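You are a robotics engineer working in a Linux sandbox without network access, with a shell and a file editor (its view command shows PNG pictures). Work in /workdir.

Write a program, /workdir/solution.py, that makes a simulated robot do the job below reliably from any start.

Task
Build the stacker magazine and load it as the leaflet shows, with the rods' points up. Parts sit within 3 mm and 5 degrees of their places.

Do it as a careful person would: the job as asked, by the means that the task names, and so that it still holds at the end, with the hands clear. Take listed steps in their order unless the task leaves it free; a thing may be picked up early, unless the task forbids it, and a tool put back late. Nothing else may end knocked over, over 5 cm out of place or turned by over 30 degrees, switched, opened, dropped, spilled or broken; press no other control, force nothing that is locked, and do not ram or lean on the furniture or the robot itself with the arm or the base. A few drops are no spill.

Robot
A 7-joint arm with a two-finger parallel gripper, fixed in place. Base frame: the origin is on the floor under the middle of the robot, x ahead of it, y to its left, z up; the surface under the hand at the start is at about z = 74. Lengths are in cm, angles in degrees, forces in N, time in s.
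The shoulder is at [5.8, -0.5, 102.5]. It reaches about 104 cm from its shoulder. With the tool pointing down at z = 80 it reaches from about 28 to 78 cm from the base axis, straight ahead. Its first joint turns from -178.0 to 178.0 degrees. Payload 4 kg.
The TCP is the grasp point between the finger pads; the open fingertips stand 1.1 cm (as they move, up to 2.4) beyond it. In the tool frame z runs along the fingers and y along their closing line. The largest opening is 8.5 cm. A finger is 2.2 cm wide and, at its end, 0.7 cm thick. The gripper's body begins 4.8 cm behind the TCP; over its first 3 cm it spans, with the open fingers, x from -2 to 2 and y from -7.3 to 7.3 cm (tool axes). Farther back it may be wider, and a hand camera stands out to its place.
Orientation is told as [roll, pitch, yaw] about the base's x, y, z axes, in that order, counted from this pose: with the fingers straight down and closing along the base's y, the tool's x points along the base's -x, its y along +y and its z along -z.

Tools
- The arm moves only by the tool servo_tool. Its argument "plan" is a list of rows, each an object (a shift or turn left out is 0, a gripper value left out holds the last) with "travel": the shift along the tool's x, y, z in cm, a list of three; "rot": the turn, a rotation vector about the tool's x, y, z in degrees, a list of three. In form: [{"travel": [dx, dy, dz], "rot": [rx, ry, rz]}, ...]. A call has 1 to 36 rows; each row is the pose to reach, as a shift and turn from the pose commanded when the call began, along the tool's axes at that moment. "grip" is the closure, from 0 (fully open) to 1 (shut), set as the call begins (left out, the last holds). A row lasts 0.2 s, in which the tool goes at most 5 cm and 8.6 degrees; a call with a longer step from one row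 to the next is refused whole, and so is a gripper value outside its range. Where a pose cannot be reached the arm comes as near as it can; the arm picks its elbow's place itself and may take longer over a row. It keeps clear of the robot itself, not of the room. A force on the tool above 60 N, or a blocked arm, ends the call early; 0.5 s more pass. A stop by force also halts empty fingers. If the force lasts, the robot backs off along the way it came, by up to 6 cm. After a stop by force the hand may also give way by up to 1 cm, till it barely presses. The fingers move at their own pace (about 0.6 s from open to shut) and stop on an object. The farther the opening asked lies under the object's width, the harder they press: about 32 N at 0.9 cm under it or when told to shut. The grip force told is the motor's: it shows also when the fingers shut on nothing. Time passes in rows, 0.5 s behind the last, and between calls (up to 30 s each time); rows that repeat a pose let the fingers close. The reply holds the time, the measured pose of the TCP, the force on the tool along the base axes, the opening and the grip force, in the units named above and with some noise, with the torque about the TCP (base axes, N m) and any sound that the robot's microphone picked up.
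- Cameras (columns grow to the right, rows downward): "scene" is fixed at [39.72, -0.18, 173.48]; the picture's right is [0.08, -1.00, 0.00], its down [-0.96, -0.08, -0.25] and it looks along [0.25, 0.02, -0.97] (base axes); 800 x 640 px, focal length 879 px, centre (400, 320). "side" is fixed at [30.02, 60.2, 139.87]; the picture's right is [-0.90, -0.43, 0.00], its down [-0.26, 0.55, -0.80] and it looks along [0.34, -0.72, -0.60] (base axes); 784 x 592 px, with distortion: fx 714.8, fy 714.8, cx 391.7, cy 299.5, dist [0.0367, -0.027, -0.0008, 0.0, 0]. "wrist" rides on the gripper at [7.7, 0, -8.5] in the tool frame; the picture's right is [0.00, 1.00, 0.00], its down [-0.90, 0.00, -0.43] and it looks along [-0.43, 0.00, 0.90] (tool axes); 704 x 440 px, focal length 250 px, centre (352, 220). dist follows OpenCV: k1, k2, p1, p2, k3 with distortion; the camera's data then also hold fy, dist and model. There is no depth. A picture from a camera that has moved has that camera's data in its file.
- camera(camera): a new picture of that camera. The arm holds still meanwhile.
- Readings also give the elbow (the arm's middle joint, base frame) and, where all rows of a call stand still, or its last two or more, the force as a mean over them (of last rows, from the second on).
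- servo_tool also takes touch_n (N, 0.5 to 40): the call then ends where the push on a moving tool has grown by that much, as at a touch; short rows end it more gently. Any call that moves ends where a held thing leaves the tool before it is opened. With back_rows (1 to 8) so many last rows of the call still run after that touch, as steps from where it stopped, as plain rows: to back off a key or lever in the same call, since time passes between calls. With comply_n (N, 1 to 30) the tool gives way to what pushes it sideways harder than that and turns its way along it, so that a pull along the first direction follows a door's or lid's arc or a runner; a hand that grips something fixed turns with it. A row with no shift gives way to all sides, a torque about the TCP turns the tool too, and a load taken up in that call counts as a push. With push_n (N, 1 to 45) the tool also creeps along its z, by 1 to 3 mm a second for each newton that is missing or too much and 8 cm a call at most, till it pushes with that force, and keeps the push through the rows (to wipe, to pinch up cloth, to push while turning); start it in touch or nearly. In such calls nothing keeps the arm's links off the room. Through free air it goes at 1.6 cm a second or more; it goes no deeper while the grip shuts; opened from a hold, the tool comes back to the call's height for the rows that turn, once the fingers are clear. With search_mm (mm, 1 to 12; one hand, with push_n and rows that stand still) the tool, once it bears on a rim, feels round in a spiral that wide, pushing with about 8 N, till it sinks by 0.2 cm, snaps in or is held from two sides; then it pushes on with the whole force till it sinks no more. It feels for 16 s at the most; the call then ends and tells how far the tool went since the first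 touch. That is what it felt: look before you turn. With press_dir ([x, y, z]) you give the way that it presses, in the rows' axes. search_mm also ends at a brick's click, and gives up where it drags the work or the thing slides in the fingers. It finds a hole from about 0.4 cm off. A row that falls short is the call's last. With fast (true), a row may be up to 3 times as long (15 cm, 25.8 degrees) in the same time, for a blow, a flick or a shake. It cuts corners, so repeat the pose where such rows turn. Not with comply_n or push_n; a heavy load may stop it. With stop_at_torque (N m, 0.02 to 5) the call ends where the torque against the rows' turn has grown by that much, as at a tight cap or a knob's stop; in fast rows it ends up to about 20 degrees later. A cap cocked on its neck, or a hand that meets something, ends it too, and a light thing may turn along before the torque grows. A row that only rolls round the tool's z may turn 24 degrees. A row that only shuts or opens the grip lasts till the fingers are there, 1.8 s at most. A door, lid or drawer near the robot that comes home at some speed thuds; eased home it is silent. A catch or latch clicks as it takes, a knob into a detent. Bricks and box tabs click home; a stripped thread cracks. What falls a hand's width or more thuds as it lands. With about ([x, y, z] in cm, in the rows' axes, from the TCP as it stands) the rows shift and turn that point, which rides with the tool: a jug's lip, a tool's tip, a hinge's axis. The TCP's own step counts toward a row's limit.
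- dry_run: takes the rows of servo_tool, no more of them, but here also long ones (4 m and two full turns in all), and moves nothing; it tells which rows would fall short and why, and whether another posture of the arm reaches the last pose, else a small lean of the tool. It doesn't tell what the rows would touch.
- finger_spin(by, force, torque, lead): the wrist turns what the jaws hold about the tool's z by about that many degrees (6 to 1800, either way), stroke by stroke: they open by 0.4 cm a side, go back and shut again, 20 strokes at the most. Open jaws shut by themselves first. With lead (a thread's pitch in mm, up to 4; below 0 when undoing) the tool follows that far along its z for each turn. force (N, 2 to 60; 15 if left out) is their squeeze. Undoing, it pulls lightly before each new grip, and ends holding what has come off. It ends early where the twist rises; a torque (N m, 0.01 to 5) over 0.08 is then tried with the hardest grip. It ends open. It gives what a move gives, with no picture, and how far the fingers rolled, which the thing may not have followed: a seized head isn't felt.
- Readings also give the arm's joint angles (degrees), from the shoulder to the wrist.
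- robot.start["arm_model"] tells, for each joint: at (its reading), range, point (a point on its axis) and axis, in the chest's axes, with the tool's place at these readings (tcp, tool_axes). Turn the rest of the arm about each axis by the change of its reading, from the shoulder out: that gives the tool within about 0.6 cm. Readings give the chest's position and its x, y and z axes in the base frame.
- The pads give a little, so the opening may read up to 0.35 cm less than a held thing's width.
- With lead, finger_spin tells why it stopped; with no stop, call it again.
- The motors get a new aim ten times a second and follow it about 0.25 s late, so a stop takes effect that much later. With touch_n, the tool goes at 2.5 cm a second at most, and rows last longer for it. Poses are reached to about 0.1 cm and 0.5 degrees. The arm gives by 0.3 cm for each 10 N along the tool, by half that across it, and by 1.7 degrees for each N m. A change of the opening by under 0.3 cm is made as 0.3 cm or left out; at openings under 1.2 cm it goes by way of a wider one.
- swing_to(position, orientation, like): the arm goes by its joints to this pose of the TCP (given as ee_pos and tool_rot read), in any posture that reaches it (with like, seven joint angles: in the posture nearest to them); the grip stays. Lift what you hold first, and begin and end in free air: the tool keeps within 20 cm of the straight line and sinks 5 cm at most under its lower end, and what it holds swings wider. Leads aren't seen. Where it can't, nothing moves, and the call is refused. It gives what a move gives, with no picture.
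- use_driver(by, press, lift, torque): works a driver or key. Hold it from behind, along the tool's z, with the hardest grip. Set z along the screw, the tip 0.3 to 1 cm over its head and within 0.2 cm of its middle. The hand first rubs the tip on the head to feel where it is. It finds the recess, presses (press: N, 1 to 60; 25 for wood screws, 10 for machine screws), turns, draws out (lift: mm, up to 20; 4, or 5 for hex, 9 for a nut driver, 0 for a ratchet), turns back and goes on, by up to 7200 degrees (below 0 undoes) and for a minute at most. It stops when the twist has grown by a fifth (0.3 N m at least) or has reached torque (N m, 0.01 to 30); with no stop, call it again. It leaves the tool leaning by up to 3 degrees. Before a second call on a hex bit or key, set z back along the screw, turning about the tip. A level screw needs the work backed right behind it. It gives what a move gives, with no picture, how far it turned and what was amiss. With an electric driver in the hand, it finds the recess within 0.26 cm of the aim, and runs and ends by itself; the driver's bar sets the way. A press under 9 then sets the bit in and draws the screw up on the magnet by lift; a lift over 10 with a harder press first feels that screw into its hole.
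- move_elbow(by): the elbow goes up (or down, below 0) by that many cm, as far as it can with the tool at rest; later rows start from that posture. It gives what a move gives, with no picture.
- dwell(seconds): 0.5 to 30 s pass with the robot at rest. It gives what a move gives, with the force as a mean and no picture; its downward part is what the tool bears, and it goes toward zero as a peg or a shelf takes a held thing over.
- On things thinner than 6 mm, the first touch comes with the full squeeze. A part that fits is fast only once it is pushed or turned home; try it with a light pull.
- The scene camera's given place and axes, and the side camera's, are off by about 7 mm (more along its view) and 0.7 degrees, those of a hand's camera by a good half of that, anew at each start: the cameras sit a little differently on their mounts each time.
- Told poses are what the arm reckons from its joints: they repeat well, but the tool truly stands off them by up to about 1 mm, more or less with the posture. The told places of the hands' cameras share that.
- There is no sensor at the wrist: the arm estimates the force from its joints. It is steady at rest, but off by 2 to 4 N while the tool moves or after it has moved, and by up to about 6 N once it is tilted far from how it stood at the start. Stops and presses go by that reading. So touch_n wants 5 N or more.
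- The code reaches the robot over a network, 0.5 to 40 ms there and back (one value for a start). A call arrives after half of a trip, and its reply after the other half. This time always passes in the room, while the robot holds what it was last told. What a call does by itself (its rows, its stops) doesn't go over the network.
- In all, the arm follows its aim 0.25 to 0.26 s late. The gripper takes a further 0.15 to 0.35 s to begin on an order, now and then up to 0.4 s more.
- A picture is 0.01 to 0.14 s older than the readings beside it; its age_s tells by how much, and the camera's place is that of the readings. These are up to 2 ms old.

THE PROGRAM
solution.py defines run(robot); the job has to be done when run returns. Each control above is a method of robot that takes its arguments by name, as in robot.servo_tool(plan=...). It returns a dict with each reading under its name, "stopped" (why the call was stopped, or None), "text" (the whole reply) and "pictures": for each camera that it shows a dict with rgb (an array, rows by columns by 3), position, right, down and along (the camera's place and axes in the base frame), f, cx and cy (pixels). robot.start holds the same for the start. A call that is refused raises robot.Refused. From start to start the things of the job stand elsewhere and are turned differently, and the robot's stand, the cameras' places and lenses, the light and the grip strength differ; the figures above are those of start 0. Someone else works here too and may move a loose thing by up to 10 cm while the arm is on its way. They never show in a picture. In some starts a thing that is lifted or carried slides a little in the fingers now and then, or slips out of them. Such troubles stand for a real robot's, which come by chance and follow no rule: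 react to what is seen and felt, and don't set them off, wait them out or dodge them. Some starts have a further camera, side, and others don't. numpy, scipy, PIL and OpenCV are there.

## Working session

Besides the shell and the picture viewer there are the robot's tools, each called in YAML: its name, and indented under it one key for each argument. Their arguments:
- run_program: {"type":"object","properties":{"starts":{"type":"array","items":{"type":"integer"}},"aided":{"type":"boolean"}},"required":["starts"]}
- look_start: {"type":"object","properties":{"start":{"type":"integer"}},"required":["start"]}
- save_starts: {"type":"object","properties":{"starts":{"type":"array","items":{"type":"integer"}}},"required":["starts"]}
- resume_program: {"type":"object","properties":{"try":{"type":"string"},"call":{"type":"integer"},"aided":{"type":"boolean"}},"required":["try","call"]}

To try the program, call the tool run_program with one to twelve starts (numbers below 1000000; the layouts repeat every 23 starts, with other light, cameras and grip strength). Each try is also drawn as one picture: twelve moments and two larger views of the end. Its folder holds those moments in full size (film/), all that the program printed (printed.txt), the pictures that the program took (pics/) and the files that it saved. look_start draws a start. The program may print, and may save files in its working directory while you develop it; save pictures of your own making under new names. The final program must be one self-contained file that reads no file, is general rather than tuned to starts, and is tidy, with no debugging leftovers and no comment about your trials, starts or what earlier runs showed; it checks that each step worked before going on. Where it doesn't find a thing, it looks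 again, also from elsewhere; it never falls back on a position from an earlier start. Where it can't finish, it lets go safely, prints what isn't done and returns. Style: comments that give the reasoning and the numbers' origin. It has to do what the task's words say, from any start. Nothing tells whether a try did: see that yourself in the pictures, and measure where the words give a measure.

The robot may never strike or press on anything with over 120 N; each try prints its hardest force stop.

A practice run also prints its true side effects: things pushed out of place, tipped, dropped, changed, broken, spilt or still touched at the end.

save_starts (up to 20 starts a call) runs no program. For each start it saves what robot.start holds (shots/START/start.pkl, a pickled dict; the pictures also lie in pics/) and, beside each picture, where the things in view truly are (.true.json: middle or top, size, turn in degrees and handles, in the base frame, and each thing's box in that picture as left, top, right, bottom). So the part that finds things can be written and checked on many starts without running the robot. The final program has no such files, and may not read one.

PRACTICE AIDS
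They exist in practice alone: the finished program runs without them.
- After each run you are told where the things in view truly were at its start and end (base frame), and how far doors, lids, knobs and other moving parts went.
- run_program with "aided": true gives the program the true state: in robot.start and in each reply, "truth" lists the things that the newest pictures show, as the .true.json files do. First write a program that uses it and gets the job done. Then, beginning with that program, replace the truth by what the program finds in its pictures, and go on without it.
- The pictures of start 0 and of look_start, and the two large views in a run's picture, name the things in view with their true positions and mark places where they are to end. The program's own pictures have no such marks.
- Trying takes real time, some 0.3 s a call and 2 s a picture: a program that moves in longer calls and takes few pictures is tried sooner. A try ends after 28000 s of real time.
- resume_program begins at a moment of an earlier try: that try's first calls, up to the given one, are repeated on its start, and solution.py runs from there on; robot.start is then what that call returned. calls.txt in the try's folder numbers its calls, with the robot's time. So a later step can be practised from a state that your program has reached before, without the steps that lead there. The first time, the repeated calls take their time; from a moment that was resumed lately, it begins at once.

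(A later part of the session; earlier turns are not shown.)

View /workdir/tmp/m.png

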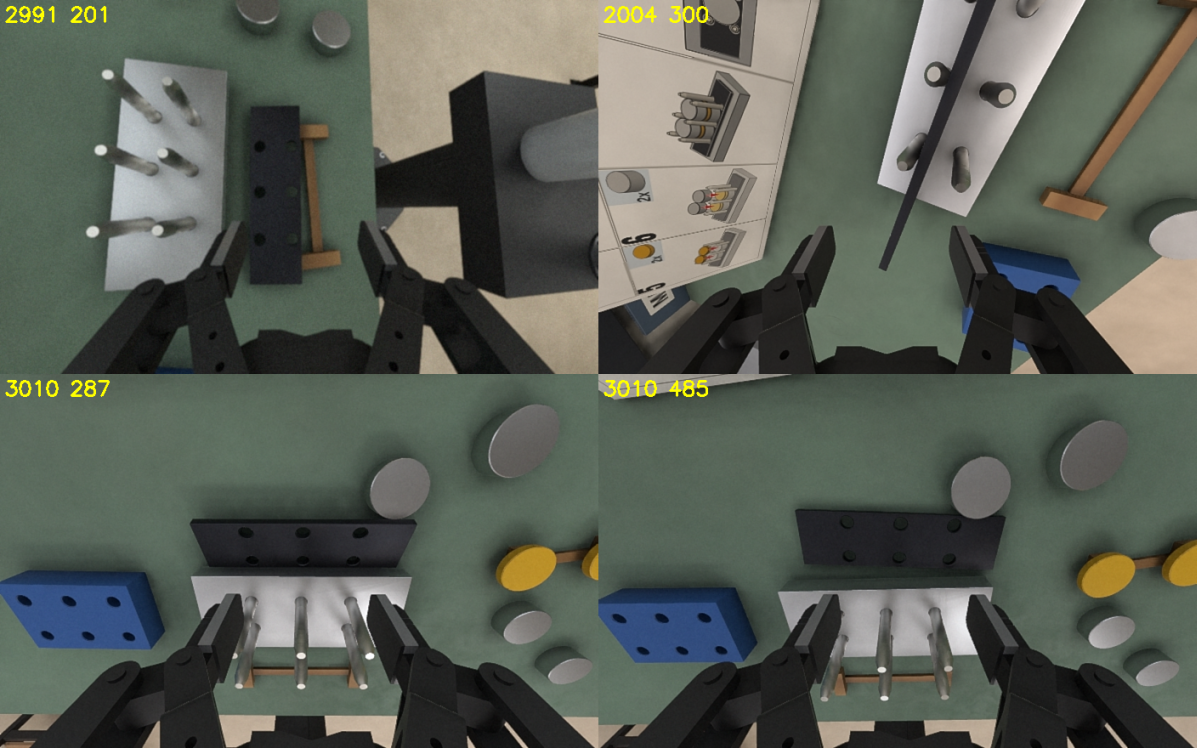

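```bash
cd /workdir && ls && wc -l src/* && cat build.sh && cat src/a_geometry.py src/b_vision.py
```

```text
__pycache__
build.sh
pics
runs
shots
solution.py
src
start0
tmp
  245 src/a_geometry.py
  386 src/b_vision.py
  152 src/c_arm.py
  111 src/d_planning.py
  221 src/e_bench.py
  536 src/f_job.py
   94 src/z_dev.py
 1745 total
#!/bin/sh
cd /workdir; cat src/[a-f]_*.py > solution.py; [ "$1" = dev ] && cat src/z_dev.py >> solution.py; python -m py_compile solution.py && wc -l solution.py
"""Builds the stacker magazine and loads it, in the leaflet's order.

Six rods go into the base, points up; the lift plate goes down over them; then each of the two
pockets between the rods gets a slug, a spacer disc and a second slug.

Everything is measured with the wrist camera, whose mount is first calibrated on the base. Each
part is looked at again just before it is gripped, the base just before the part is put in, and
the part's seat is checked by sight or touch after it is let go. After any mishap the whole table
is surveyed anew, and a dropped part is picked up from wherever it lies.

Lengths are in cm, angles in degrees, forces in N.
"""
from contextlib import suppress
from dataclasses import dataclass, replace
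from itertools import count, cycle, product

import cv2
import numpy as np
from numpy.linalg import inv, norm
from scipy.ndimage import map_coordinates
from scipy.optimize import least_squares, minimize
from scipy.spatial import cKDTree
from scipy.spatial.transform import Rotation

# --------------------------------------------------------------------------------------------
# Frames (4 x 4 matrices)
# --------------------------------------------------------------------------------------------

UP = np.array([0.0, 0.0, 1.0])


def frame(position=(0, 0, 0), turn=(0, 0, 0)):
    """The frame at a position, turned by a rotation vector."""
    pose = np.eye(4)
    pose[:3, :3] = Rotation.from_rotvec(turn, degrees=True).as_matrix()
    pose[:3, 3] = position
    return pose


def turn_of(pose):
    return Rotation.from_matrix(pose[:3, :3]).as_rotvec(degrees=True)


def place_of(pose):
    return pose[:3, 3].copy()


def heading_of(pose):
    """Where a frame's x axis points, seen from above."""
    return np.degrees(np.arctan2(pose[1, 0], pose[0, 0]))


def lean_of(pose):
    """The angle between a frame's z axis and the vertical."""
    return np.degrees(np.arccos(min(1.0, abs(pose[2, 2]))))


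def raised(pose, by):
    return frame(by * UP) @ pose


def at_height(pose, z):
    return raised(pose, z - pose[2, 3])


def placed(pose, position):
    return frame(position - place_of(pose)) @ pose


def turned_like(pose, other):
    """The pose, or the same turned by half a circle, whichever is nearer to the other."""
    return pose if pose[:3, 0] @ other[:3, 0] >= 0 else pose @ frame(turn=180 * UP)


def carry(pose, points):
    return np.asarray(points, float) @ pose[:3, :3].T + pose[:3, 3]


def apart(a, b):
    """The level distance between two frames."""
    return norm(a[:2, 3] - b[:2, 3])


def wrapped(angle):
    return (angle + 180) % 360 - 180


# --------------------------------------------------------------------------------------------
# The parts
# --------------------------------------------------------------------------------------------

@dataclass(frozen=True)
class Shape:
    """An upright block or cylinder. Its frame lies in the middle of its top, x along its length."""
    name: str
    colour: str
    length: float
    width: float
    height: float
    round: bool = False
    shiny: bool = False     # shiny sides mirror the table, so that only the top's rim shows

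    def rim(self):
        """Points round the top's rim, and their outward normals."""
        if self.round:
            angle = np.arange(0, 2 * np.pi, np.pi / 24)
            normals = np.c_[np.cos(angle), np.sin(angle), 0 * angle]
            return normals * self.width / 2, normals
        points, normals = [], []
        a, b = self.length / 2, self.width / 2
        for side in (-1, 1):
            for x in np.linspace(0.4 - a, a - 0.4, 30):
                points.append((x, side * b, 0))
                normals.append((0, side, 0))
            for y in np.linspace(0.4 - b, b - 0.4, 16):
                points.append((side * a, y, 0))
                normals.append((side, 0, 0))
        return np.array(points, float), np.array(normals, float)

    def top(self):
        """Points all over the top, 5 mm apart at most."""
        x, y = (np.linspace(-size / 2, size / 2, int(size / 0.5) + 2) for size in (self.length, self.width))
        points = np.array(list(product(x, y, [0.0])))
        return points[norm(points, axis=1) <= self.width / 2] if self.round else points

    def outside(self, x, y):
        """How far these points lie outside its plan; below 0 inside."""
        if self.round:
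            return np.hypot(x, y) - self.width / 2
        return np.maximum(abs(x) - self.length / 2, abs(y) - self.width / 2)

    def hull(self):
        """Points round the top and round the underside."""
        points = self.rim()[0]
        if not self.round:
            points = corners([((-self.length / 2, self.length / 2), (-self.width / 2, self.width / 2), (0.0,))])
        return np.r_[points, points - self.height * UP]


@dataclass(eq=False)
class Thing:
    shape: Shape
    pose: np.ndarray


# Sizes as measured on the parts.
BASE = Shape("base", "steel", 22.0, 9.6, 2.6, shiny=True)
RACK = Shape("rod block", "blue", 13.2, 8.8, 3.0)
PLATE = Shape("lift plate", "black", 20.0, 5.7, 0.8)
SLUG = Shape("slug", "steel", 5.0, 5.0, 2.0, round=True, shiny=True)
DISC = Shape("spacer disc", "orange", 5.0, 5.0, 0.8, round=True)
ROD = Shape("rod", "steel", 1.2, 1.2, 8.6, round=True, shiny=True)
# A lying rod counts as a bar, x towards its foot. It is "laid out" if it lies free and its point is known.
FALLEN_ROD = Shape("fallen rod", "gleam", ROD.height, ROD.width, ROD.width)
LAID_OUT_ROD = replace(FALLEN_ROD, name="laid-out rod")
ROD_IN_BAR = frame((-ROD.height / 2, 0, -ROD.width / 2), (0, -90, 0))
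# A rod that has landed on its foot mirrors the table, and shows only by the flat of its point.
STANDING_ROD = replace(ROD, name="standing rod", colour="gleam", length=0.64, width=0.64)
LEAFLET = Shape("leaflet", "paper", 42.0, 4.0, 0.0)     # the strip along its foot

TABLE_Z = 74.0
REST_HEIGHT = 1.2           # the wooden rests under the discs and the plate
LEAFLET_SLOPE = 62.0
BASE_HOLES = [(x, y) for x in (-5.2, 0.0, 5.2) for y in (-1.8, 1.8)]
BASE_HOLE_RADIUS, BASE_HOLE_DEPTH, BASE_HOLE_CHAMFER = 0.63, 1.8, 0.07
RACK_HOLES = [(x, y) for x in (-4.6, 0.0, 4.6) for y in (-2.4, 2.4)]
RACK_HOLE_DEPTH = 2.4
POCKETS = (-2.6, 2.6)       # midway between the pairs of rods

# --------------------------------------------------------------------------------------------
# The arm and the hand
# --------------------------------------------------------------------------------------------

SHOULDER = np.array([6.0, 0.0, 102.5])      # from the arm model, as is the next line
WRIST_TO_TCP = 30.95
REACH = 72.3                # shoulder to wrist with the elbow still bent by 20 degrees
NEAREST = 24.0              # and with the elbow folded as far as it goes, plus 2 cm
MOST_TWIST = 140.0          # the last joint turns by 175 degrees; the elbow's swing takes the rest
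FULL_OPENING = 8.5
HAND_DOWN = np.diag([1.0, -1.0, -1.0, 1.0])
CAMERA_BLOCK = ((2.0, 10.0), (-3.0, 3.0), (-12.0, -7.3))
WRIST_BLOCK = ((-4.5, 4.5), (-4.5, 4.5), (-WRIST_TO_TCP, -9.0))


def hand_at(position, heading, pitch=0.0):
    """The hand pointing down with its camera towards heading; pitch swings the tips that way."""
    return frame(position, heading * UP) @ HAND_DOWN @ frame(turn=(0, pitch, 0))


def wrist_of(hand):
    """Where the wrist is for this pose of the hand, seen from the shoulder."""
    return carry(hand, (0, 0, -WRIST_TO_TCP)) - SHOULDER


def bearing_of(hand):
    x, y, _ = wrist_of(hand)
    return np.degrees(np.arctan2(y, x))


def twist_of(hand):
    """The hand's heading against the arm's bearing, which is about the last joint's angle."""
    return wrapped(heading_of(hand) - bearing_of(hand))


def in_reach(hand):
    return NEAREST <= norm(wrist_of(hand)) <= REACH and abs(twist_of(hand)) <= MOST_TWIST


def within_reach(hand):
    """The pose, drawn in towards the shoulder as far as it has to be."""
    x, y, z = wrist_of(hand)
    excess = max(0.0, 1 - np.sqrt((REACH - 0.5) ** 2 - z ** 2) / np.hypot(x, y))
    return frame((-excess * x, -excess * y, 0)) @ hand


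def outwards(point):
    return np.degrees(np.arctan2(point[1], point[0] - SHOULDER[0]))


def hand_over(point, heading=None):
    """The hand at a point, heading outwards unless told otherwise, and as upright as its reach allows."""
    hands = [hand_at(point, outwards(point) if heading is None else heading, pitch) for pitch in range(0, 50, 10)]
    return next((hand for hand in hands if in_reach(at_height(hand, max(point[2], 90)))), within_reach(hands[0]))


def fingertip(opening):
    """How far the tips stand beyond the TCP: they swing on 5.7 cm links, 1.1 cm when wide open."""
    return np.sqrt(5.715 ** 2 - (opening / 2 - 0.5) ** 2) - 3.21


def hand_blocks(opening):
    """The fingers, their links and the palm as blocks (x, y and z ranges in the tool's frame)."""
    pad, tip = opening / 2, fingertip(opening)
    blocks = [((-2.0, 2.0), (-7.3, 7.3), (-9.0, -4.8))]
    for side in (-1, 1):
        for half_width, inner, outer, start, end in ((1.1, 0.0, 0.75, 0.0, 1.2),
                                                     (1.1, 0.0, 1.45, 1.2, 3.9),
                                                     (1.9, 0.1, 3.1, 3.9, 7.5)):
            blocks.append(((-half_width, half_width), (side * (pad + inner), side * (pad + outer)),
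                           (tip - end, tip - start)))
    return blocks


def corners(blocks):
    return np.array([corner for block in blocks for corner in product(*block)])

# --------------------------------------------------------------------------------------------
# Seeing
# --------------------------------------------------------------------------------------------

RIDGE = 0.3         # a lying rod gleams: its core is at least this much brighter than its flanks
GLEAM_DEPTH = 0.45  # and seems to lie this far under its top


def ramp(value, zero, one):
    return np.clip((value - zero) / (one - zero), 0, 1)


def colour_maps(rgb, clear):
    """How well each pixel fits each colour, from 0 to 1.

    Colours are log ratios to the table's green, which takes out exposure and colour cast. Against
    it, grey is 0.14 less green; warmth (red over blue) is -0.9 for the rod block, -0.1 for the
    plate, 0.04 for steel, 0.23 for the floor, 0.6 for wood and 1.3 for the discs; and the plate
    is 0.9 darker, but only 0.3 where it has a sheen.
    """
    red, green, blue = np.log(cv2.GaussianBlur(rgb, (0, 0), 0.9) + 4).transpose(2, 0, 1)
    light, grey, warm = green, (red + blue) / 2 - green, red - blue
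    plain = clear & (abs(warm) < 0.3) & (light > 3.9)
    table = plain & (grey < np.percentile(grey[plain], 8) + 0.05)
    light, grey, warm = (v - np.median(v[table]) for v in (light, grey, warm))
    detail = np.log(rgb[..., 1] + 4) - green       # what the blur took out
    tint = np.maximum(abs(warm) - 0.25, 0)
    not_green = ramp(grey, 0.05, 0.10)
    neutral = ramp(warm, -0.35, -0.22) * ramp(warm, 0.21, 0.13)
    return {"table": ramp(abs(grey), 0.09, 0.05) * ramp(abs(warm), 0.2, 0.12),
            "steel": not_green * neutral * ramp(light, -0.8, -0.55),
            "black": not_green * neutral * ramp(light, 0.0, -0.6),
            "paper": not_green * ramp(light, -0.7, -0.4),
            "gleam": np.maximum(light + detail + 3 * np.minimum(grey, 0.14) - 2 * tint, -0.2),
            "blue": ramp(warm, -0.35, -0.55),
            "wood": ramp(warm, 0.33, 0.43) * ramp(warm, 0.95, 0.8) * ramp(grey, -0.06, 0.0),
            "orange": ramp(warm, 0.7, 0.95) * ramp(grey, 0.0, -0.08)}


class View:
    """A picture of the wrist camera; mount is the camera's frame in the hand's."""

    def __init__(self, picture, hand, opening, mount):
        self.rgb = np.asarray(picture["rgb"], np.float32)
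        self.focal = picture["f"]
        self.centre = np.array([picture["cx"], picture["cy"]]) - 0.5
        self.hand, self.camera = hand, hand @ mount
        self.clear = np.ones(self.rgb.shape[:2], np.float32)     # 0 where the table is hidden
        for block in hand_blocks(opening):
            self.hide(carry(hand, corners([block])))
        self.colours = colour_maps(self.rgb, self.clear > 0)
        self.smooth = cv2.GaussianBlur(self.rgb, (0, 0), 0.6)

    def hide(self, points):
        outline = cv2.convexHull(np.round(self.pixels(points)).astype(np.int32))
        cv2.fillConvexPoly(self.clear, outline, 0)
        cv2.polylines(self.clear, [outline], True, 0, 4)

    def pixels(self, points, camera=None):
        local = carry(inv(self.camera if camera is None else camera), points)
        return local[..., :2] / np.maximum(local[..., 2:], 0.1) * self.focal + self.centre

    @staticmethod
    def sample(image, pixels, order=1):
        return map_coordinates(image, [pixels[..., 1], pixels[..., 0]], order=order)

    def rim(self, thing):
        """The rim's points, their normals, their numbers, and which of them lie above a side that shows.

        A matt side that faces the camera shows its upper or its lower edge, as the light falls,
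        so there each point is listed twice.
        """
        points, normals = thing.shape.rim()
        eye = carry(inv(thing.pose), place_of(self.camera))
        facing = (((eye - points) * normals).sum(axis=1) > 0) & (not thing.shape.shiny)
        numbers = np.r_[np.arange(len(points)), np.flatnonzero(facing)]
        return (np.r_[points, points[facing] - thing.shape.height * UP], normals[numbers], numbers,
                np.pad(facing, (0, facing.sum())))

    def edges(self, pose, points, normals, colour, window, above_side=False):
        """Seeks an edge across each rim point, within so many pixels, with the colour inside it.

        Outside it the colour should end, unless the thing's own side is there.
        Gives the edge's pixels, the directions across it, which points are in view, and which of
        those have an edge.
        """
        middle = self.pixels(carry(pose, points))
        along = self.pixels(carry(pose, points + 0.01 * np.cross(UP, normals))) - middle
        across = along[:, ::-1] * (1, -1) / (norm(along, axis=1)[:, None] + 1e-9)
        outward = self.pixels(carry(pose, points + 0.01 * normals)) - middle
        across *= np.sign((outward * across).sum(axis=1))[:, None]
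        steps = np.arange(-window - 0.5, window + 0.51, 0.25)
        line = middle[:, None] + steps[None, :, None] * across[:, None]
        profile = np.stack([self.sample(self.smooth[..., c], line) for c in range(3)], axis=-1)
        rise = norm(profile[:, 4:] - profile[:, :-4], axis=-1)      # over one pixel
< truncated lines 363-365 >
...    outside = self.sample(self.colours[colour], line + 2.5 * across[:, None])
        weight = (0.15 + inside) * np.where(np.reshape(above_side, (-1, 1)), 0.5 + outside, 1.5 - outside)
        peak = np.zeros_like(rise, bool)
        peak[:, 1:-1] = (rise[:, 1:-1] >= rise[:, :-2]) & (rise[:, 1:-1] > rise[:, 2:])
        rows, best = np.arange(len(points)), np.argmax(peak * rise * weight, axis=1)
        # The edge's middle is the centre of the rise within a pixel of its peak.
        share = np.maximum(rise - 0.6 * rise[rows, best][:, None], 0) + 1e-9
        share *= abs(np.arange(rise.shape[1]) - best[:, None]) <= 4
        found = (line * share[..., None]).sum(axis=1) / share.sum(axis=1)[:, None]
        visible = np.minimum(self.sample(self.clear, middle - 2 * across),
                             self.sample(self.clear, middle + 2 * across)) > 0.99
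        good = visible & peak[rows, best] & (rise[rows, best] > 6) & (inside[rows, best] > 0.2)
        return found, across, visible, good

    def across_rod(self, pose, along, aside):
        """The gleam on lines across a lying rod, and which of the lines are in view."""
        axis = carry(pose, np.outer(along, (1, 0, 0)) - GLEAM_DEPTH * UP)
        side = np.cross(pose[:3, 0], axis[0] - place_of(self.camera))
        pixels = self.pixels(axis[:, None] + np.outer(aside, side / norm(side)))
        return self.sample(self.colours["gleam"], pixels), self.sample(self.clear, pixels).min(axis=1) > 0.99


def fit(thing, views, slack, error=0.3):
    """Moves a thing's rim onto the edges in the views. Gives the thing and its support.

    slack is how far it is expected to be off along and about its own axes (0 holds that one), and
    error how far off the rim may be at first. The support is the share of the rim in view that
    lies on an edge, taken for the worse of the thing's two directions: long sides alone don't
    tell where a block ends.
    """
    slack = np.array(slack, float)
    free = slack > 0

    def posed(values):
        change = np.zeros(6)
        change[free] = values
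        return thing.pose @ frame(change[:3], change[3:])

    def misses(values):
        pose = posed(values)
        return np.concatenate([((view.pixels(carry(pose, points)) - found) * across).sum(axis=1)
                               for view, points, found, across in matches])

    facings = thing.shape.rim()[1][:, :2] ** 2
    values = np.zeros(free.sum())
    for share in (1.0, 0.6, 0.3, 0.0, 0.0):
        now, matches, matched, in_view = Thing(thing.shape, posed(values)), [], [], 0
        for index, view in enumerate(views):
            scale = view.focal / norm(place_of(now.pose) - place_of(view.camera))
            points, normals, numbers, above_side = view.rim(now)
            found, across, visible, good = view.edges(now.pose, points, normals, thing.shape.colour,
                                                      np.ceil(2 + share * error * scale), above_side)
            matches.append((view, points[good], found[good], across[good]))
            matched += list(index * len(facings) + numbers[good])
            in_view += facings[np.unique(numbers[visible])].sum(axis=0)
        if len(matched) < 10:
            return thing, 0.0
        values = least_squares(lambda v: np.r_[misses(v), 0.3 * v / slack[free]], values,
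                               loss="soft_l1" if share else "cauchy", f_scale=0.5, max_nfev=20).x
    hits = facings[np.unique(np.array(matched)[abs(misses(values)) < 0.9]) % len(facings)].sum(axis=0)
    return Thing(thing.shape, posed(values)), min(hits / np.maximum(in_view, 0.3 * facings.sum(axis=0)))


def fit_gleam(rod, views, slack):
    """Moves a lying rod onto its gleam, as it has no sharp edges. Gives the rod and its support.

    The support is the share of its length that is brighter than both flanks, less the share of
    the stretches beyond its ends that is so too.
    """
    slack = np.multiply(slack, (1, 1, 1, 0, 1, 1))      # it has no roll to speak of
    free = slack > 0
    along = np.arange(-5.7, 5.8, 0.2)
    inside = abs(along) < rod.shape.length / 2

    def posed(values):
        change = np.zeros(6)
        change[free] = values * slack[free]
        return rod.pose @ frame(change[:3], change[3:])

    def support(pose, full):
        ridges, weights = [], []
        for view in views:
            gleam, visible = view.across_rod(pose, along, (-0.7, -0.5, -0.25, 0.0, 0.25, 0.5, 0.7))
            flank = np.maximum(gleam[:, :2].min(axis=1), gleam[:, 5:].min(axis=1))
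            ridges.append(ramp(gleam[:, 2:5].mean(axis=1) - flank, 0, full))
            weights.append(visible / norm(place_of(pose) - place_of(view.camera)) ** 2)
        ridge = np.average(ridges, axis=0, weights=np.add(weights, 1e-9)) * np.any(weights, axis=0)
        return ridge[inside].mean() - 0.5 * ridge[~inside].mean()

    # With a higher ceiling the score peaks on the core, instead of being level all over the rod.
    simplex = 0.4 * np.eye(free.sum() + 1, free.sum())
    values = minimize(lambda v: 0.005 * v @ v - support(posed(v), 4 * RIDGE), simplex[-1], method="Nelder-Mead",
                      options={"initial_simplex": simplex, "xatol": 0.03, "fatol": 0.003}).x
    return Thing(rod.shape, posed(values)), support(posed(values), RIDGE)


def fit_patch(thing, views):
    """Shifts and leans a long thing until its colour fills its outline, and not the band round it.

    That is good to some millimetres only, but it works from much farther off than edges do.
    """
    rim, normals = thing.shape.rim()
    points = np.stack([0.4 * rim, rim - 0.5 * normals, rim + 1.0 * normals])
    blurred = [cv2.GaussianBlur(view.colours[thing.shape.colour], (0, 0), 2.5) for view in views]

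    def posed(values):
        return thing.pose @ frame(2 * values[:3], 15 * values[3:])

    def misfit(values):
        where, total = carry(posed(values), points), 0.0
        for view, level in zip(views, blurred):
            pixels = view.pixels(where)
            core, edge, band = (view.sample(view.clear, pixels) * (0.5 - view.sample(level, pixels))).mean(axis=1)
            total += core + edge - 2 * band
        return total

    simplices = [np.eye(7, 6) + (0, 0, 0, 0, pitch, 0) for pitch in (-2, 2)]
    best = min((minimize(misfit, simplex[-1], method="Nelder-Mead",
                         options={"initial_simplex": simplex, "xatol": 0.03, "fatol": 0.003})
                for simplex in simplices), key=lambda result: result.fun)
    return Thing(thing.shape, posed(best.x))


def bluntness(rod, view):
    """By how much a lying rod's shoulders show more at its +x end than at the other, seen from above.

    Over its last 5 mm the point is under 9 mm wide, and the foot 12 mm. On the bare table this
    gives 0.1 to 0.3 if the foot lies towards +x, and as much below 0 if the point does.
    """
    def fullness(end):
        along = end * np.arange(2.0, 5.0, 0.05)
        gleam, visible = view.across_rod(rod.pose, along, np.arange(-0.8, 0.81, 0.05))
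        width = ramp(gleam, 0.15, 0.45).sum(axis=1)
        width /= max(np.median(width[:20]), 1e-3)
        last = np.flatnonzero(np.r_[True, width[1:] > 0.25])[-1]
        return width[max(0, last - 14):last - 3].mean() if visible.all() and last > 30 else np.nan

    return np.nan_to_num(fullness(1) - fullness(-1))


def point_support(rod, views):
    """Grows with the share of the views in which a standing rod's point is brighter than all round it.

    Against the bright base it isn't, so one view in two has to be enough.
    """
    shares = []
    for view in views:
        core, ring = (view.pixels(carry(rod.pose, radius * ROD.rim()[1])) for radius in (0.15, 0.6))
        if view.sample(view.clear, ring).min() > 0.99:
            gleam = view.colours["gleam"]
            shares.append(ramp(view.sample(gleam, core).mean() - view.sample(gleam, ring).max(), 0, RIDGE))
    return np.sqrt(sum(shares) / max(len(shares), 1))


def recognise(guesses, views, error=0.5, lean=8):
    """Fits a thing to the views, and gives it and its support.

    Height and lean show only faintly in the size and shape of a rim. So they are taken from the
    first guess, unless a later one, or leaving them free, fits clearly better.
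    """
    shape = guesses[0].shape
    if shape is STANDING_ROD:
        return guesses[0], point_support(guesses[0], views)
    turn = 0 if shape.round else 3
    tries = [(guess, (1, 1, 0, 0, 0, turn)) for guess in guesses]
    if shape not in (BASE, RACK):
        tries.append((guesses[-1], (1, 1, 0.7, lean, lean, turn)))
    best, most = guesses[0], 0.0
    for guess, slack in tries:
        if most < 0.87:
            found, support = fit_gleam(guess, views, slack) if shape is FALLEN_ROD else fit(guess, views, slack, error)
            if support > most + 0.13:
                best, most = found, support
    return best, most


def plan_view(views, colour, z, centre, half, step):
    """The colour's map on the level z, averaged over the views: the map, where it is known, and its grid."""
    x, y = (c + np.arange(-h, h + step / 2, step) for c, h in zip(centre, np.broadcast_to(half, 2)))
    grid = np.stack([*np.meshgrid(x, y), np.full((len(y), len(x)), z)], axis=-1)
    total, weight = np.zeros((2, len(y), len(x)), np.float32)
    for view in views:
        pixels = view.pixels(grid)
        nearness = view.sample(view.clear, pixels) / norm(grid - place_of(view.camera), axis=-1) ** 2
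        total += nearness * view.sample(view.colours[colour], pixels)
        weight += nearness
    return total / np.maximum(weight, 1e-9), (weight > 1e-9).astype(np.float32), grid


def footprint(shape, heading, step, margin=0.0, shift=(0.0, 0.0)):
    """The shape's plan, grown by a margin, as a filter. shift counts along and across it."""
    size = int((np.hypot(shape.length, shape.width) / 2 + 1.5 * max(margin, 2.0) + norm(shift)) / step)
    cells = np.arange(-size, size + 1) * step
    x, y = np.meshgrid(cells, cells)
    cos, sin = np.cos(np.radians(heading)), np.sin(np.radians(heading))
    outside = shape.outside(x * cos + y * sin - shift[0], y * cos - x * sin - shift[1])
    return ramp(outside - margin, step / 2, -step / 2).astype(np.float32)


def mean_over(kernel, image):
    return cv2.filter2D(image, -1, kernel / kernel.sum(), borderType=cv2.BORDER_CONSTANT)


def patch_score(shape, heading, step, level, known):
    """High where the shape's colour fills its outline and not the band round it."""
    inner = footprint(shape, heading, step)
    band = footprint(shape, heading, step, min(1.2, shape.width / 3)) - inner
    inside, around = (mean_over(kernel, level * known) / np.maximum(mean_over(kernel, known), 1e-3)
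                      for kernel in (inner, band))
    return (inside - around) * ramp(mean_over(inner, known), 0.3, 0.7)


def ridge_score(shape, heading, step, level, known):
    """High where a line is brighter than both its flanks for the shape's length, and no farther."""
    def strip(image, length, width, *shift):
        return mean_over(footprint(replace(shape, length=length, width=width), heading, step, shift=shift), image)

    level = np.where(known > 0, level, 3)
    flank = np.maximum(*(np.minimum(strip(level, 1.2, 0.15, 0, side * 0.5), strip(level, 1.2, 0.15, 0, side * 0.7))
                         for side in (-1, 1)))
    ridge = known * ramp(strip(level, 1.2, 0.5, 0, 0) - flank, 0, RIDGE)
    beyond = np.maximum(strip(ridge, 1.5, 0.2, -5.7, 0), strip(ridge, 1.5, 0.2, 5.7, 0))
    return strip(ridge, shape.length - 1, 0.2, 0, 0) - 0.5 * beyond


def point_score(shape, heading, step, level, known):
    """High where a dot of the shape's size is brighter than all round it."""
    ring = footprint(shape, heading, step, 0.35) - footprint(shape, heading, step, 0.25)
    around = cv2.dilate(np.where(known > 0, level, 3), np.uint8(ring > 0.5))
    return (mean_over(footprint(shape, heading, step), level) - around) / (1.5 * RIDGE)


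def spot(shape, views, z, centre, half, least=0.45):
    """Rough places of a shape whose top is at the height z, best first."""
    scoring, step, depth = {FALLEN_ROD: (ridge_score, 0.15, GLEAM_DEPTH), STANDING_ROD: (point_score, 0.1, 0.0)}.get(
        shape, (patch_score, min(0.4, shape.width / 14), 0.0))
    level, known, grid = plan_view(views, shape.colour, z - depth, centre[:2],
                                   np.add(half, shape.length / 2 + 1.2), step)
    headings = [0] if shape.round else range(-180, 0, 4)
    scores = [scoring(shape, heading, step, level, known) for heading in headings]
    score, heading = np.max(scores, axis=0), np.take(headings, np.argmax(scores, axis=0))
    score[(abs(grid[..., :2] - centre[:2]) > np.add(half, step)).any(axis=-1)] = 0
    things = []
    while score.max() > least and len(things) < 8:
        cell = np.unravel_index(score.argmax(), score.shape)
        things.append(Thing(shape, at_height(frame(grid[cell], heading[cell] * UP), z)))
        score[norm(grid - grid[cell], axis=-1) < 0.45 * (shape.length + shape.width)] = 0
    return things


def calibrate(mount, base, views, z_slack=0.15):
    """Refines the camera's mount and the base's pose together, from the base's rim and holes.

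    Gives both, and the base's support. The views take the new mount.
    """
    points, normals = BASE.rim()
    circle = np.array([(np.cos(a), np.sin(a), 0) for a in np.arange(0, 6.28, np.pi / 6)])
    holes = np.concatenate([(x, y, -BASE_HOLE_CHAMFER) + BASE_HOLE_RADIUS * circle for x, y in BASE_HOLES])
    points, normals = np.r_[points, holes], np.r_[normals, -np.tile(circle, (6, 1))]
    on_rim = np.arange(len(points)) < len(points) - len(holes)
    # The mount is good to 4 mm and 0.4 degrees. The last unknown is by how much blur makes a
    # bright face look larger, in pixels.
    slack = np.array([0.4, 0.4, 0.4, 0.5, 0.5, 0.5, 2, 2, z_slack, 5, 0.3])

    def unpack(v):
        v = v * slack
        return mount @ frame(v[:3], v[3:6]), base.pose @ frame(v[6:9], v[9] * UP)

    def misses(v):
        camera, pose = unpack(v)
        return np.concatenate([
            ((view.pixels(carry(pose, points[good]), view.hand @ camera) - found[good]) * across[good])
            .sum(axis=1) + v[10] * slack[10] for view, found, across, good in matches])

    values = np.zeros(len(slack))
    for window in (16, 10, 6, 3, 2, 2):
        camera, pose = unpack(values)
        matches = []
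        for view in views:
            view.camera = view.hand @ camera
            found, across, _, good = view.edges(pose, points, normals, "steel", window)
            matches.append((view, found, across, good & (on_rim | (window <= 3))))
        values = least_squares(lambda v: np.r_[misses(v), 0.5 * v], values, loss="soft_l1", f_scale=0.4).x
    camera, pose = unpack(values)
    for view in views:
        view.camera = view.hand @ camera
    return camera, Thing(BASE, pose), fit(Thing(BASE, pose), views, (1, 1, 0, 0, 0, 1), 0.1)[1]
```

```bash
cd /workdir && cat src/c_arm.py src/d_planning.py
```

```text
# --------------------------------------------------------------------------------------------
# Moving
# --------------------------------------------------------------------------------------------

class Mishap(Exception):
    """A step went wrong in a way that a fresh look and another try may mend."""


class Unfinished(Exception):
    """The job can't go on."""


CLEAR_Z = 84.5      # 1.1 cm over the points of the seated rods, the tallest things on the table
# A swing by the joints strays by up to 20 cm; from these places that meets neither table nor leaflet.
HOMES = ((44, 0, 106), (40, -18, 108), (40, 18, 108))


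def lifted(hand, held=None):
    """The hand raised until it, and the thing that it holds, pass over the rods."""
    points = corners(hand_blocks(0.0 if held is None else held.shape.width) + [CAMERA_BLOCK])
    if held is not None:
        # It should pass even if it slides down to the last centimetre of the fingers.
        slide = max(0.0, fingertip(held.shape.width) - held.pose[2, 3] - 1.1)
        points = np.r_[points, carry(held.pose, held.shape.hull() - slide * UP)]
    return raised(hand, max(0.0, CLEAR_Z - carry(hand, points)[:, 2].min()))


class Arm:
    """Takes the hand to poses in the base frame, and keeps track of what it holds."""

    def __init__(self, robot):
        self.robot = robot
        self.held = None        # a Thing in the hand's frame
        self.is_shut = False
        self.read(robot.start)
        self.aim = self.pose    # the commanded pose, from which a call's rows count
        picture = robot.start["pictures"]["wrist"]
        camera = frame(picture["position"])
        camera[:3, :3] = np.transpose([picture[axis] for axis in ("right", "down", "along")])
        self.mount = inv(self.pose) @ camera

    def read(self, reply):
        turn = Rotation.from_euler("xyz", reply["tool_rot"], degrees=True)
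        self.pose = frame(reply["ee_pos"], turn.as_rotvec(degrees=True)) @ np.diag([-1, 1, -1, 1])
        self.opening = reply["gripper_width"]
        _, self.shoulder_pitch, self.upper_arm_roll, *_, self.last_joint = reply["joint angles"]

    def look(self):
        picture = self.robot.camera(camera="wrist")["pictures"]["wrist"]
        return View(picture, self.pose, self.opening, self.mount)

    def servo(self, poses, **options):
        """Runs one call through these poses. Tells whether it was stopped early."""
        steps = [inv(self.aim) @ pose for pose in poses]
        reply = self.robot.servo_tool(plan=[{"travel": place_of(step).tolist(), "rot": turn_of(step).tolist()}
                                            for step in steps], **options)
        self.read(reply)
        stopped = bool(reply["stopped"]) or norm(place_of(self.pose) - place_of(poses[-1])) > 1.0
        self.aim = self.pose if stopped else poses[-1]
        if self.held and self.opening < self.held.shape.width - 0.6:
            name, self.held = self.held.shape.name, None
            raise Mishap(f"the {name} slipped out of the fingers")
        return stopped

    def unwind(self):
        """Swings the arm into its plain posture, with the elbow on top, if it is far from that.

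        With the shoulder turned backwards or sideways, the first joint soon runs out of range.
        """
        if self.shoulder_pitch > 0 and abs(self.upper_arm_roll) < 60:
            return
        for home, twist in product(HOMES, np.copysign(90, self.last_joint) * np.array((1, -1))):
            heading = outwards(home) + twist
            with suppress(self.robot.Refused):
                self.read(self.robot.swing_to(position=list(home), orientation=[0, 0, float(wrapped(heading - 180))],
                                              like=[float(outwards(home)), 15, 0, 90, 0, 75, float(twist)]))
                self.aim = self.pose
                return

    def path(self, goal, step):
        """Poses from the aim to the goal, in rows of at most step cm and 8 degrees.

        The hand turns the way that keeps the last joint in range. The wrist, not the TCP, goes
        straight over the table, so that all poses between two reachable ones are reachable too.
        """
        start = self.aim
        twist = self.last_joint + wrapped(twist_of(start) - self.last_joint)
        turn = twist_of(goal) + bearing_of(goal) - twist - bearing_of(start)
        lean = turn_of(inv(frame(turn=turn * UP) @ start) @ goal)

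        def pose_at(share):
            pose = frame(turn=share * turn * UP) @ start @ frame(turn=share * lean)
            pose[:3, 3] += (1 - share) * wrist_of(start) + share * wrist_of(goal) - wrist_of(pose)
            return at_height(pose, (1 - share) * start[2, 3] + share * goal[2, 3])

        for rows in count(1):
            poses = [pose_at(share) for share in np.linspace(0, 1, rows + 1)]
            if rows * 8 >= abs(turn) + norm(lean) and all(
                    norm(place_of(a) - place_of(b)) <= step for a, b in zip(poses, poses[1:])):
                return poses[1:]

    def follow(self, goal, step, rest=0, **options):
        """Goes to the goal and rests there for so many rows, unless it is stopped. Tells whether it was."""
        poses = self.path(goal, step) + [goal] * rest
        # A call has 36 rows at most, and its turn has to stay under half a circle.
        per_call = 36 if abs(twist_of(goal) - self.last_joint) < 60 else 20
        return any(self.servo(poses[first:first + per_call], **options)
                   for first in range(0, len(poses), per_call))

    def move(self, goal, step=4.5):
        """Goes through free air. A picture may be 0.14 s old, so the arm is given time to settle."""
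        if self.follow(goal, step, rest=2):
            raise Mishap("the arm was stopped on its way")
        # After a stop the commanded pose is known only roughly. Readings in free air scatter
        # round it by up to 1 mm and 0.4 degrees; each of them draws the estimate a little closer,
        # and at least that close.
        error = inv(self.aim) @ self.pose
        self.aim = self.aim @ frame(*(miss - np.clip(0.75 * miss, -scatter, scatter)
                                      for miss, scatter in ((place_of(error), 0.1), (turn_of(error), 0.4))))

    def lower(self, goal, step=0.5, touch=8.0):
        """Goes down to the goal or to a touch. Tells how far above the goal the hand ended."""
        if self.follow(goal, step, touch_n=touch):
            self.aim = at_height(goal, self.pose[2, 3])
        return self.pose[2, 3] - goal[2, 3]

    def rise(self, step=3.0):
        goal = lifted(self.aim, self.held)
        if goal[2, 3] > self.aim[2, 3] + 0.3:
            self.move(goal, step)

    def travel(self, goal):
        """Goes up clear of everything, and over to the goal or the place above it."""
        self.rise()
        goal = lifted(goal, self.held)
        poses = self.path(goal, 4.5)
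        halfway = poses[len(poses) // 2]
        if lifted(halfway, self.held)[2, 3] > halfway[2, 3] + 0.5:     # a turn swings something down
            self.move(lifted(halfway, self.held))
        self.move(goal)

    def approach(self, goal, thing):
        """Like travel, but it also passes over a thing that leans up higher than the rods."""
        excess = carry(thing.pose, thing.shape.hull())[:, 2].max() + 1.1 - CLEAR_Z
        for hand in (self.aim, goal) if excess > 0.3 else ():
            self.travel(within_reach(raised(lifted(hand), excess)))
        self.travel(goal)

    def open_to(self, opening):
        self.held, self.is_shut = None, opening == 0
        self.servo([self.aim], grip=1 - opening / FULL_OPENING)

# --------------------------------------------------------------------------------------------
# Choosing how to hold a part
# --------------------------------------------------------------------------------------------

@dataclass(frozen=True)
class Handling:
    depths: tuple       # how far the fingertips go below the part's top, best first
    take: float         # the opening on the way down to the part
    leave: float        # the opening that lets it go between the rods
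    headings: tuple = tuple(range(0, 360, 15))
    pitches: tuple = (0, 10, 20, 30, 40)
    shifts: tuple = (0,)
    rolls: tuple = (0,)


HANDLING = {
    # A rod is held over the pads' whole length, so that it can't swivel.
    ROD: Handling((3.8,), 2.6, 2.4),
    STANDING_ROD: Handling((3.8,), 2.6, 2.4),
    # On the 8 mm parts the tips stay 1 mm above the underside, clear of what the part is put on.
    PLATE: Handling((0.7, 0.5, 0.35), 7.0, 6.6, (0, 180), shifts=(0, -1.5, 1.5, -3, 3), rolls=(0, -3, 3)),
    DISC: Handling((0.7, 0.5), 6.6, 6.0),
    SLUG: Handling((1.3,), 6.8, 6.0),
    FALLEN_ROD: Handling((0.85,), 2.0, 2.0, (0, 180), shifts=(0, -1, 1, -2, 2, -3, 3, -4, 4), rolls=(0, -8, 8)),
    # The hand takes it slantwise behind its point, and stands it up by leaning the other way.
    LAID_OUT_ROD: Handling((1.1,), 2.0, 2.0, (0,), pitches=(50,), shifts=(-1.8,))}


def grips(shape):
    """Ways to hold a part, as (cost, the hand's pose in the part's frame).

    The hand is best upright, in the middle and deep. Pitching it brings the wrist nearer to the
    shoulder; the part then sits towards the fingertips' lower corner.
    """
    ways = HANDLING[shape]
    for heading, pitch, depth, shift, roll in product(ways.headings, ways.pitches, ways.depths,
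                                                      ways.shifts, ways.rolls):
        to_corner = 0.02 * pitch
        sunk = depth - (1.1 - to_corner) * np.sin(np.radians(pitch))
        yield (0.12 * pitch + 0.4 * abs(shift) + 8 * (ways.depths[0] - depth) + 0.7 * abs(roll),
               frame((shift, 0, -sunk), (roll, 0, 0)) @ hand_at((0, 0, 0), heading, pitch)
               @ frame((to_corner, 0, -fingertip(shape.width))))


def solid(thing):
    """Points over a thing's top and down its sides, to the table."""
    top = carry(thing.pose, thing.shape.top())
    rim = carry(thing.pose, thing.shape.rim()[0])
    return np.concatenate([top] + [rim - depth * UP for depth in np.arange(0, top[:, 2].max() - TABLE_Z, 0.7)])


def clearance(hand, opening, obstacles):
    """The least gap between the hand and the obstacles' points.

    The points go down to the table, so this holds for the hand's way down from above too.
    """
    ranges = np.sort(hand_blocks(opening) + [CAMERA_BLOCK, WRIST_BLOCK], axis=-1)
    points = carry(inv(hand), obstacles)
    points = points[(abs(points[:, :2]) < 12).all(axis=1)][:, None]
    outside = np.maximum(np.maximum(ranges[..., 0] - points, points - ranges[..., 1]), 0)
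    return norm(outside, axis=-1).min(initial=np.inf)


def awkwardness(hand, held, opening, obstacles, table_z):
    """The cost of a pose at which the fingers have this opening or hold a thing; infinite where it won't do."""
    if not (in_reach(hand) and in_reach(lifted(hand, held))):
        return np.inf
    openings = (opening, held.shape.width) if held else (opening,)
    if min(carry(hand, corners(hand_blocks(w) + [CAMERA_BLOCK]))[:, 2].min() for w in openings) < table_z:
        return np.inf
    gap = min(clearance(hand, w, obstacles) for w in openings)
    return np.inf if gap < 0.25 else 2 * max(0.0, 1 - gap) ** 2 + 0.003 * abs(twist_of(hand))


def grip_options(thing, obstacles, table_z):
    """The grips for which there is room, cheapest first."""
    options = [(cost + awkwardness(thing.pose @ grip, Thing(thing.shape, inv(grip)), HANDLING[thing.shape].take,
                                   obstacles, table_z), grip) for cost, grip in grips(thing.shape)]
    return sorted((option for option in options if option[0] < np.inf), key=lambda option: option[0])


def overlap(thing, obstacles):
    """How many of the obstacles' points lie in a thing or over it."""
    x, y, z = carry(inv(thing.pose), obstacles).T
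    return np.count_nonzero((thing.shape.outside(x, y) < -0.25) & (z > 0.5 - thing.shape.height))


def settled(thing, obstacles, table_z):
    """The thing lying level on whatever is under its middle."""
    under = obstacles[norm(obstacles[:, :2] - thing.pose[:2, 3], axis=1) < 0.4, 2]
    top = under.max(initial=table_z) + thing.shape.height
    return Thing(thing.shape, frame((*thing.pose[:2, 3], top), heading_of(thing.pose) * UP))


def drags(shape):
    """Ways to drag a part, shortest first: its shifts cm by cm. A rod goes only lengthwise, or it would roll."""
    for length, heading in product((2, 4, 6, 9, 12, 15), range(0, 360, 180 if shape is FALLEN_ROD else 45)):
        yield [frame(carry(frame(turn=heading * UP), (x, 0, 0))) for x in range(length + 1)]


def presses(shape):
    """Poses, in a part's frame, in which the shut fingers bear on its top."""
    spots = product((0, -2, 2, -3.2, 3.2, -4.2, 4.2), (0, -0.6, 0.6)) if shape is FALLEN_ROD else [(0, 0)]
    for (x, y), pitch, heading in product(spots, (0, 10, -10, 20, -20), range(0, 360, 90)):
        yield hand_at((x, y, 0), heading, pitch) @ frame((0, 0, -fingertip(0.0)))


def seats(shape, place):
    """All poses in which a part sits in a place; it may be turned about its own axis."""
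    return [place @ frame(turn=turn * UP) for turn in range(0, 360, 15 if shape.round else 180)]
```

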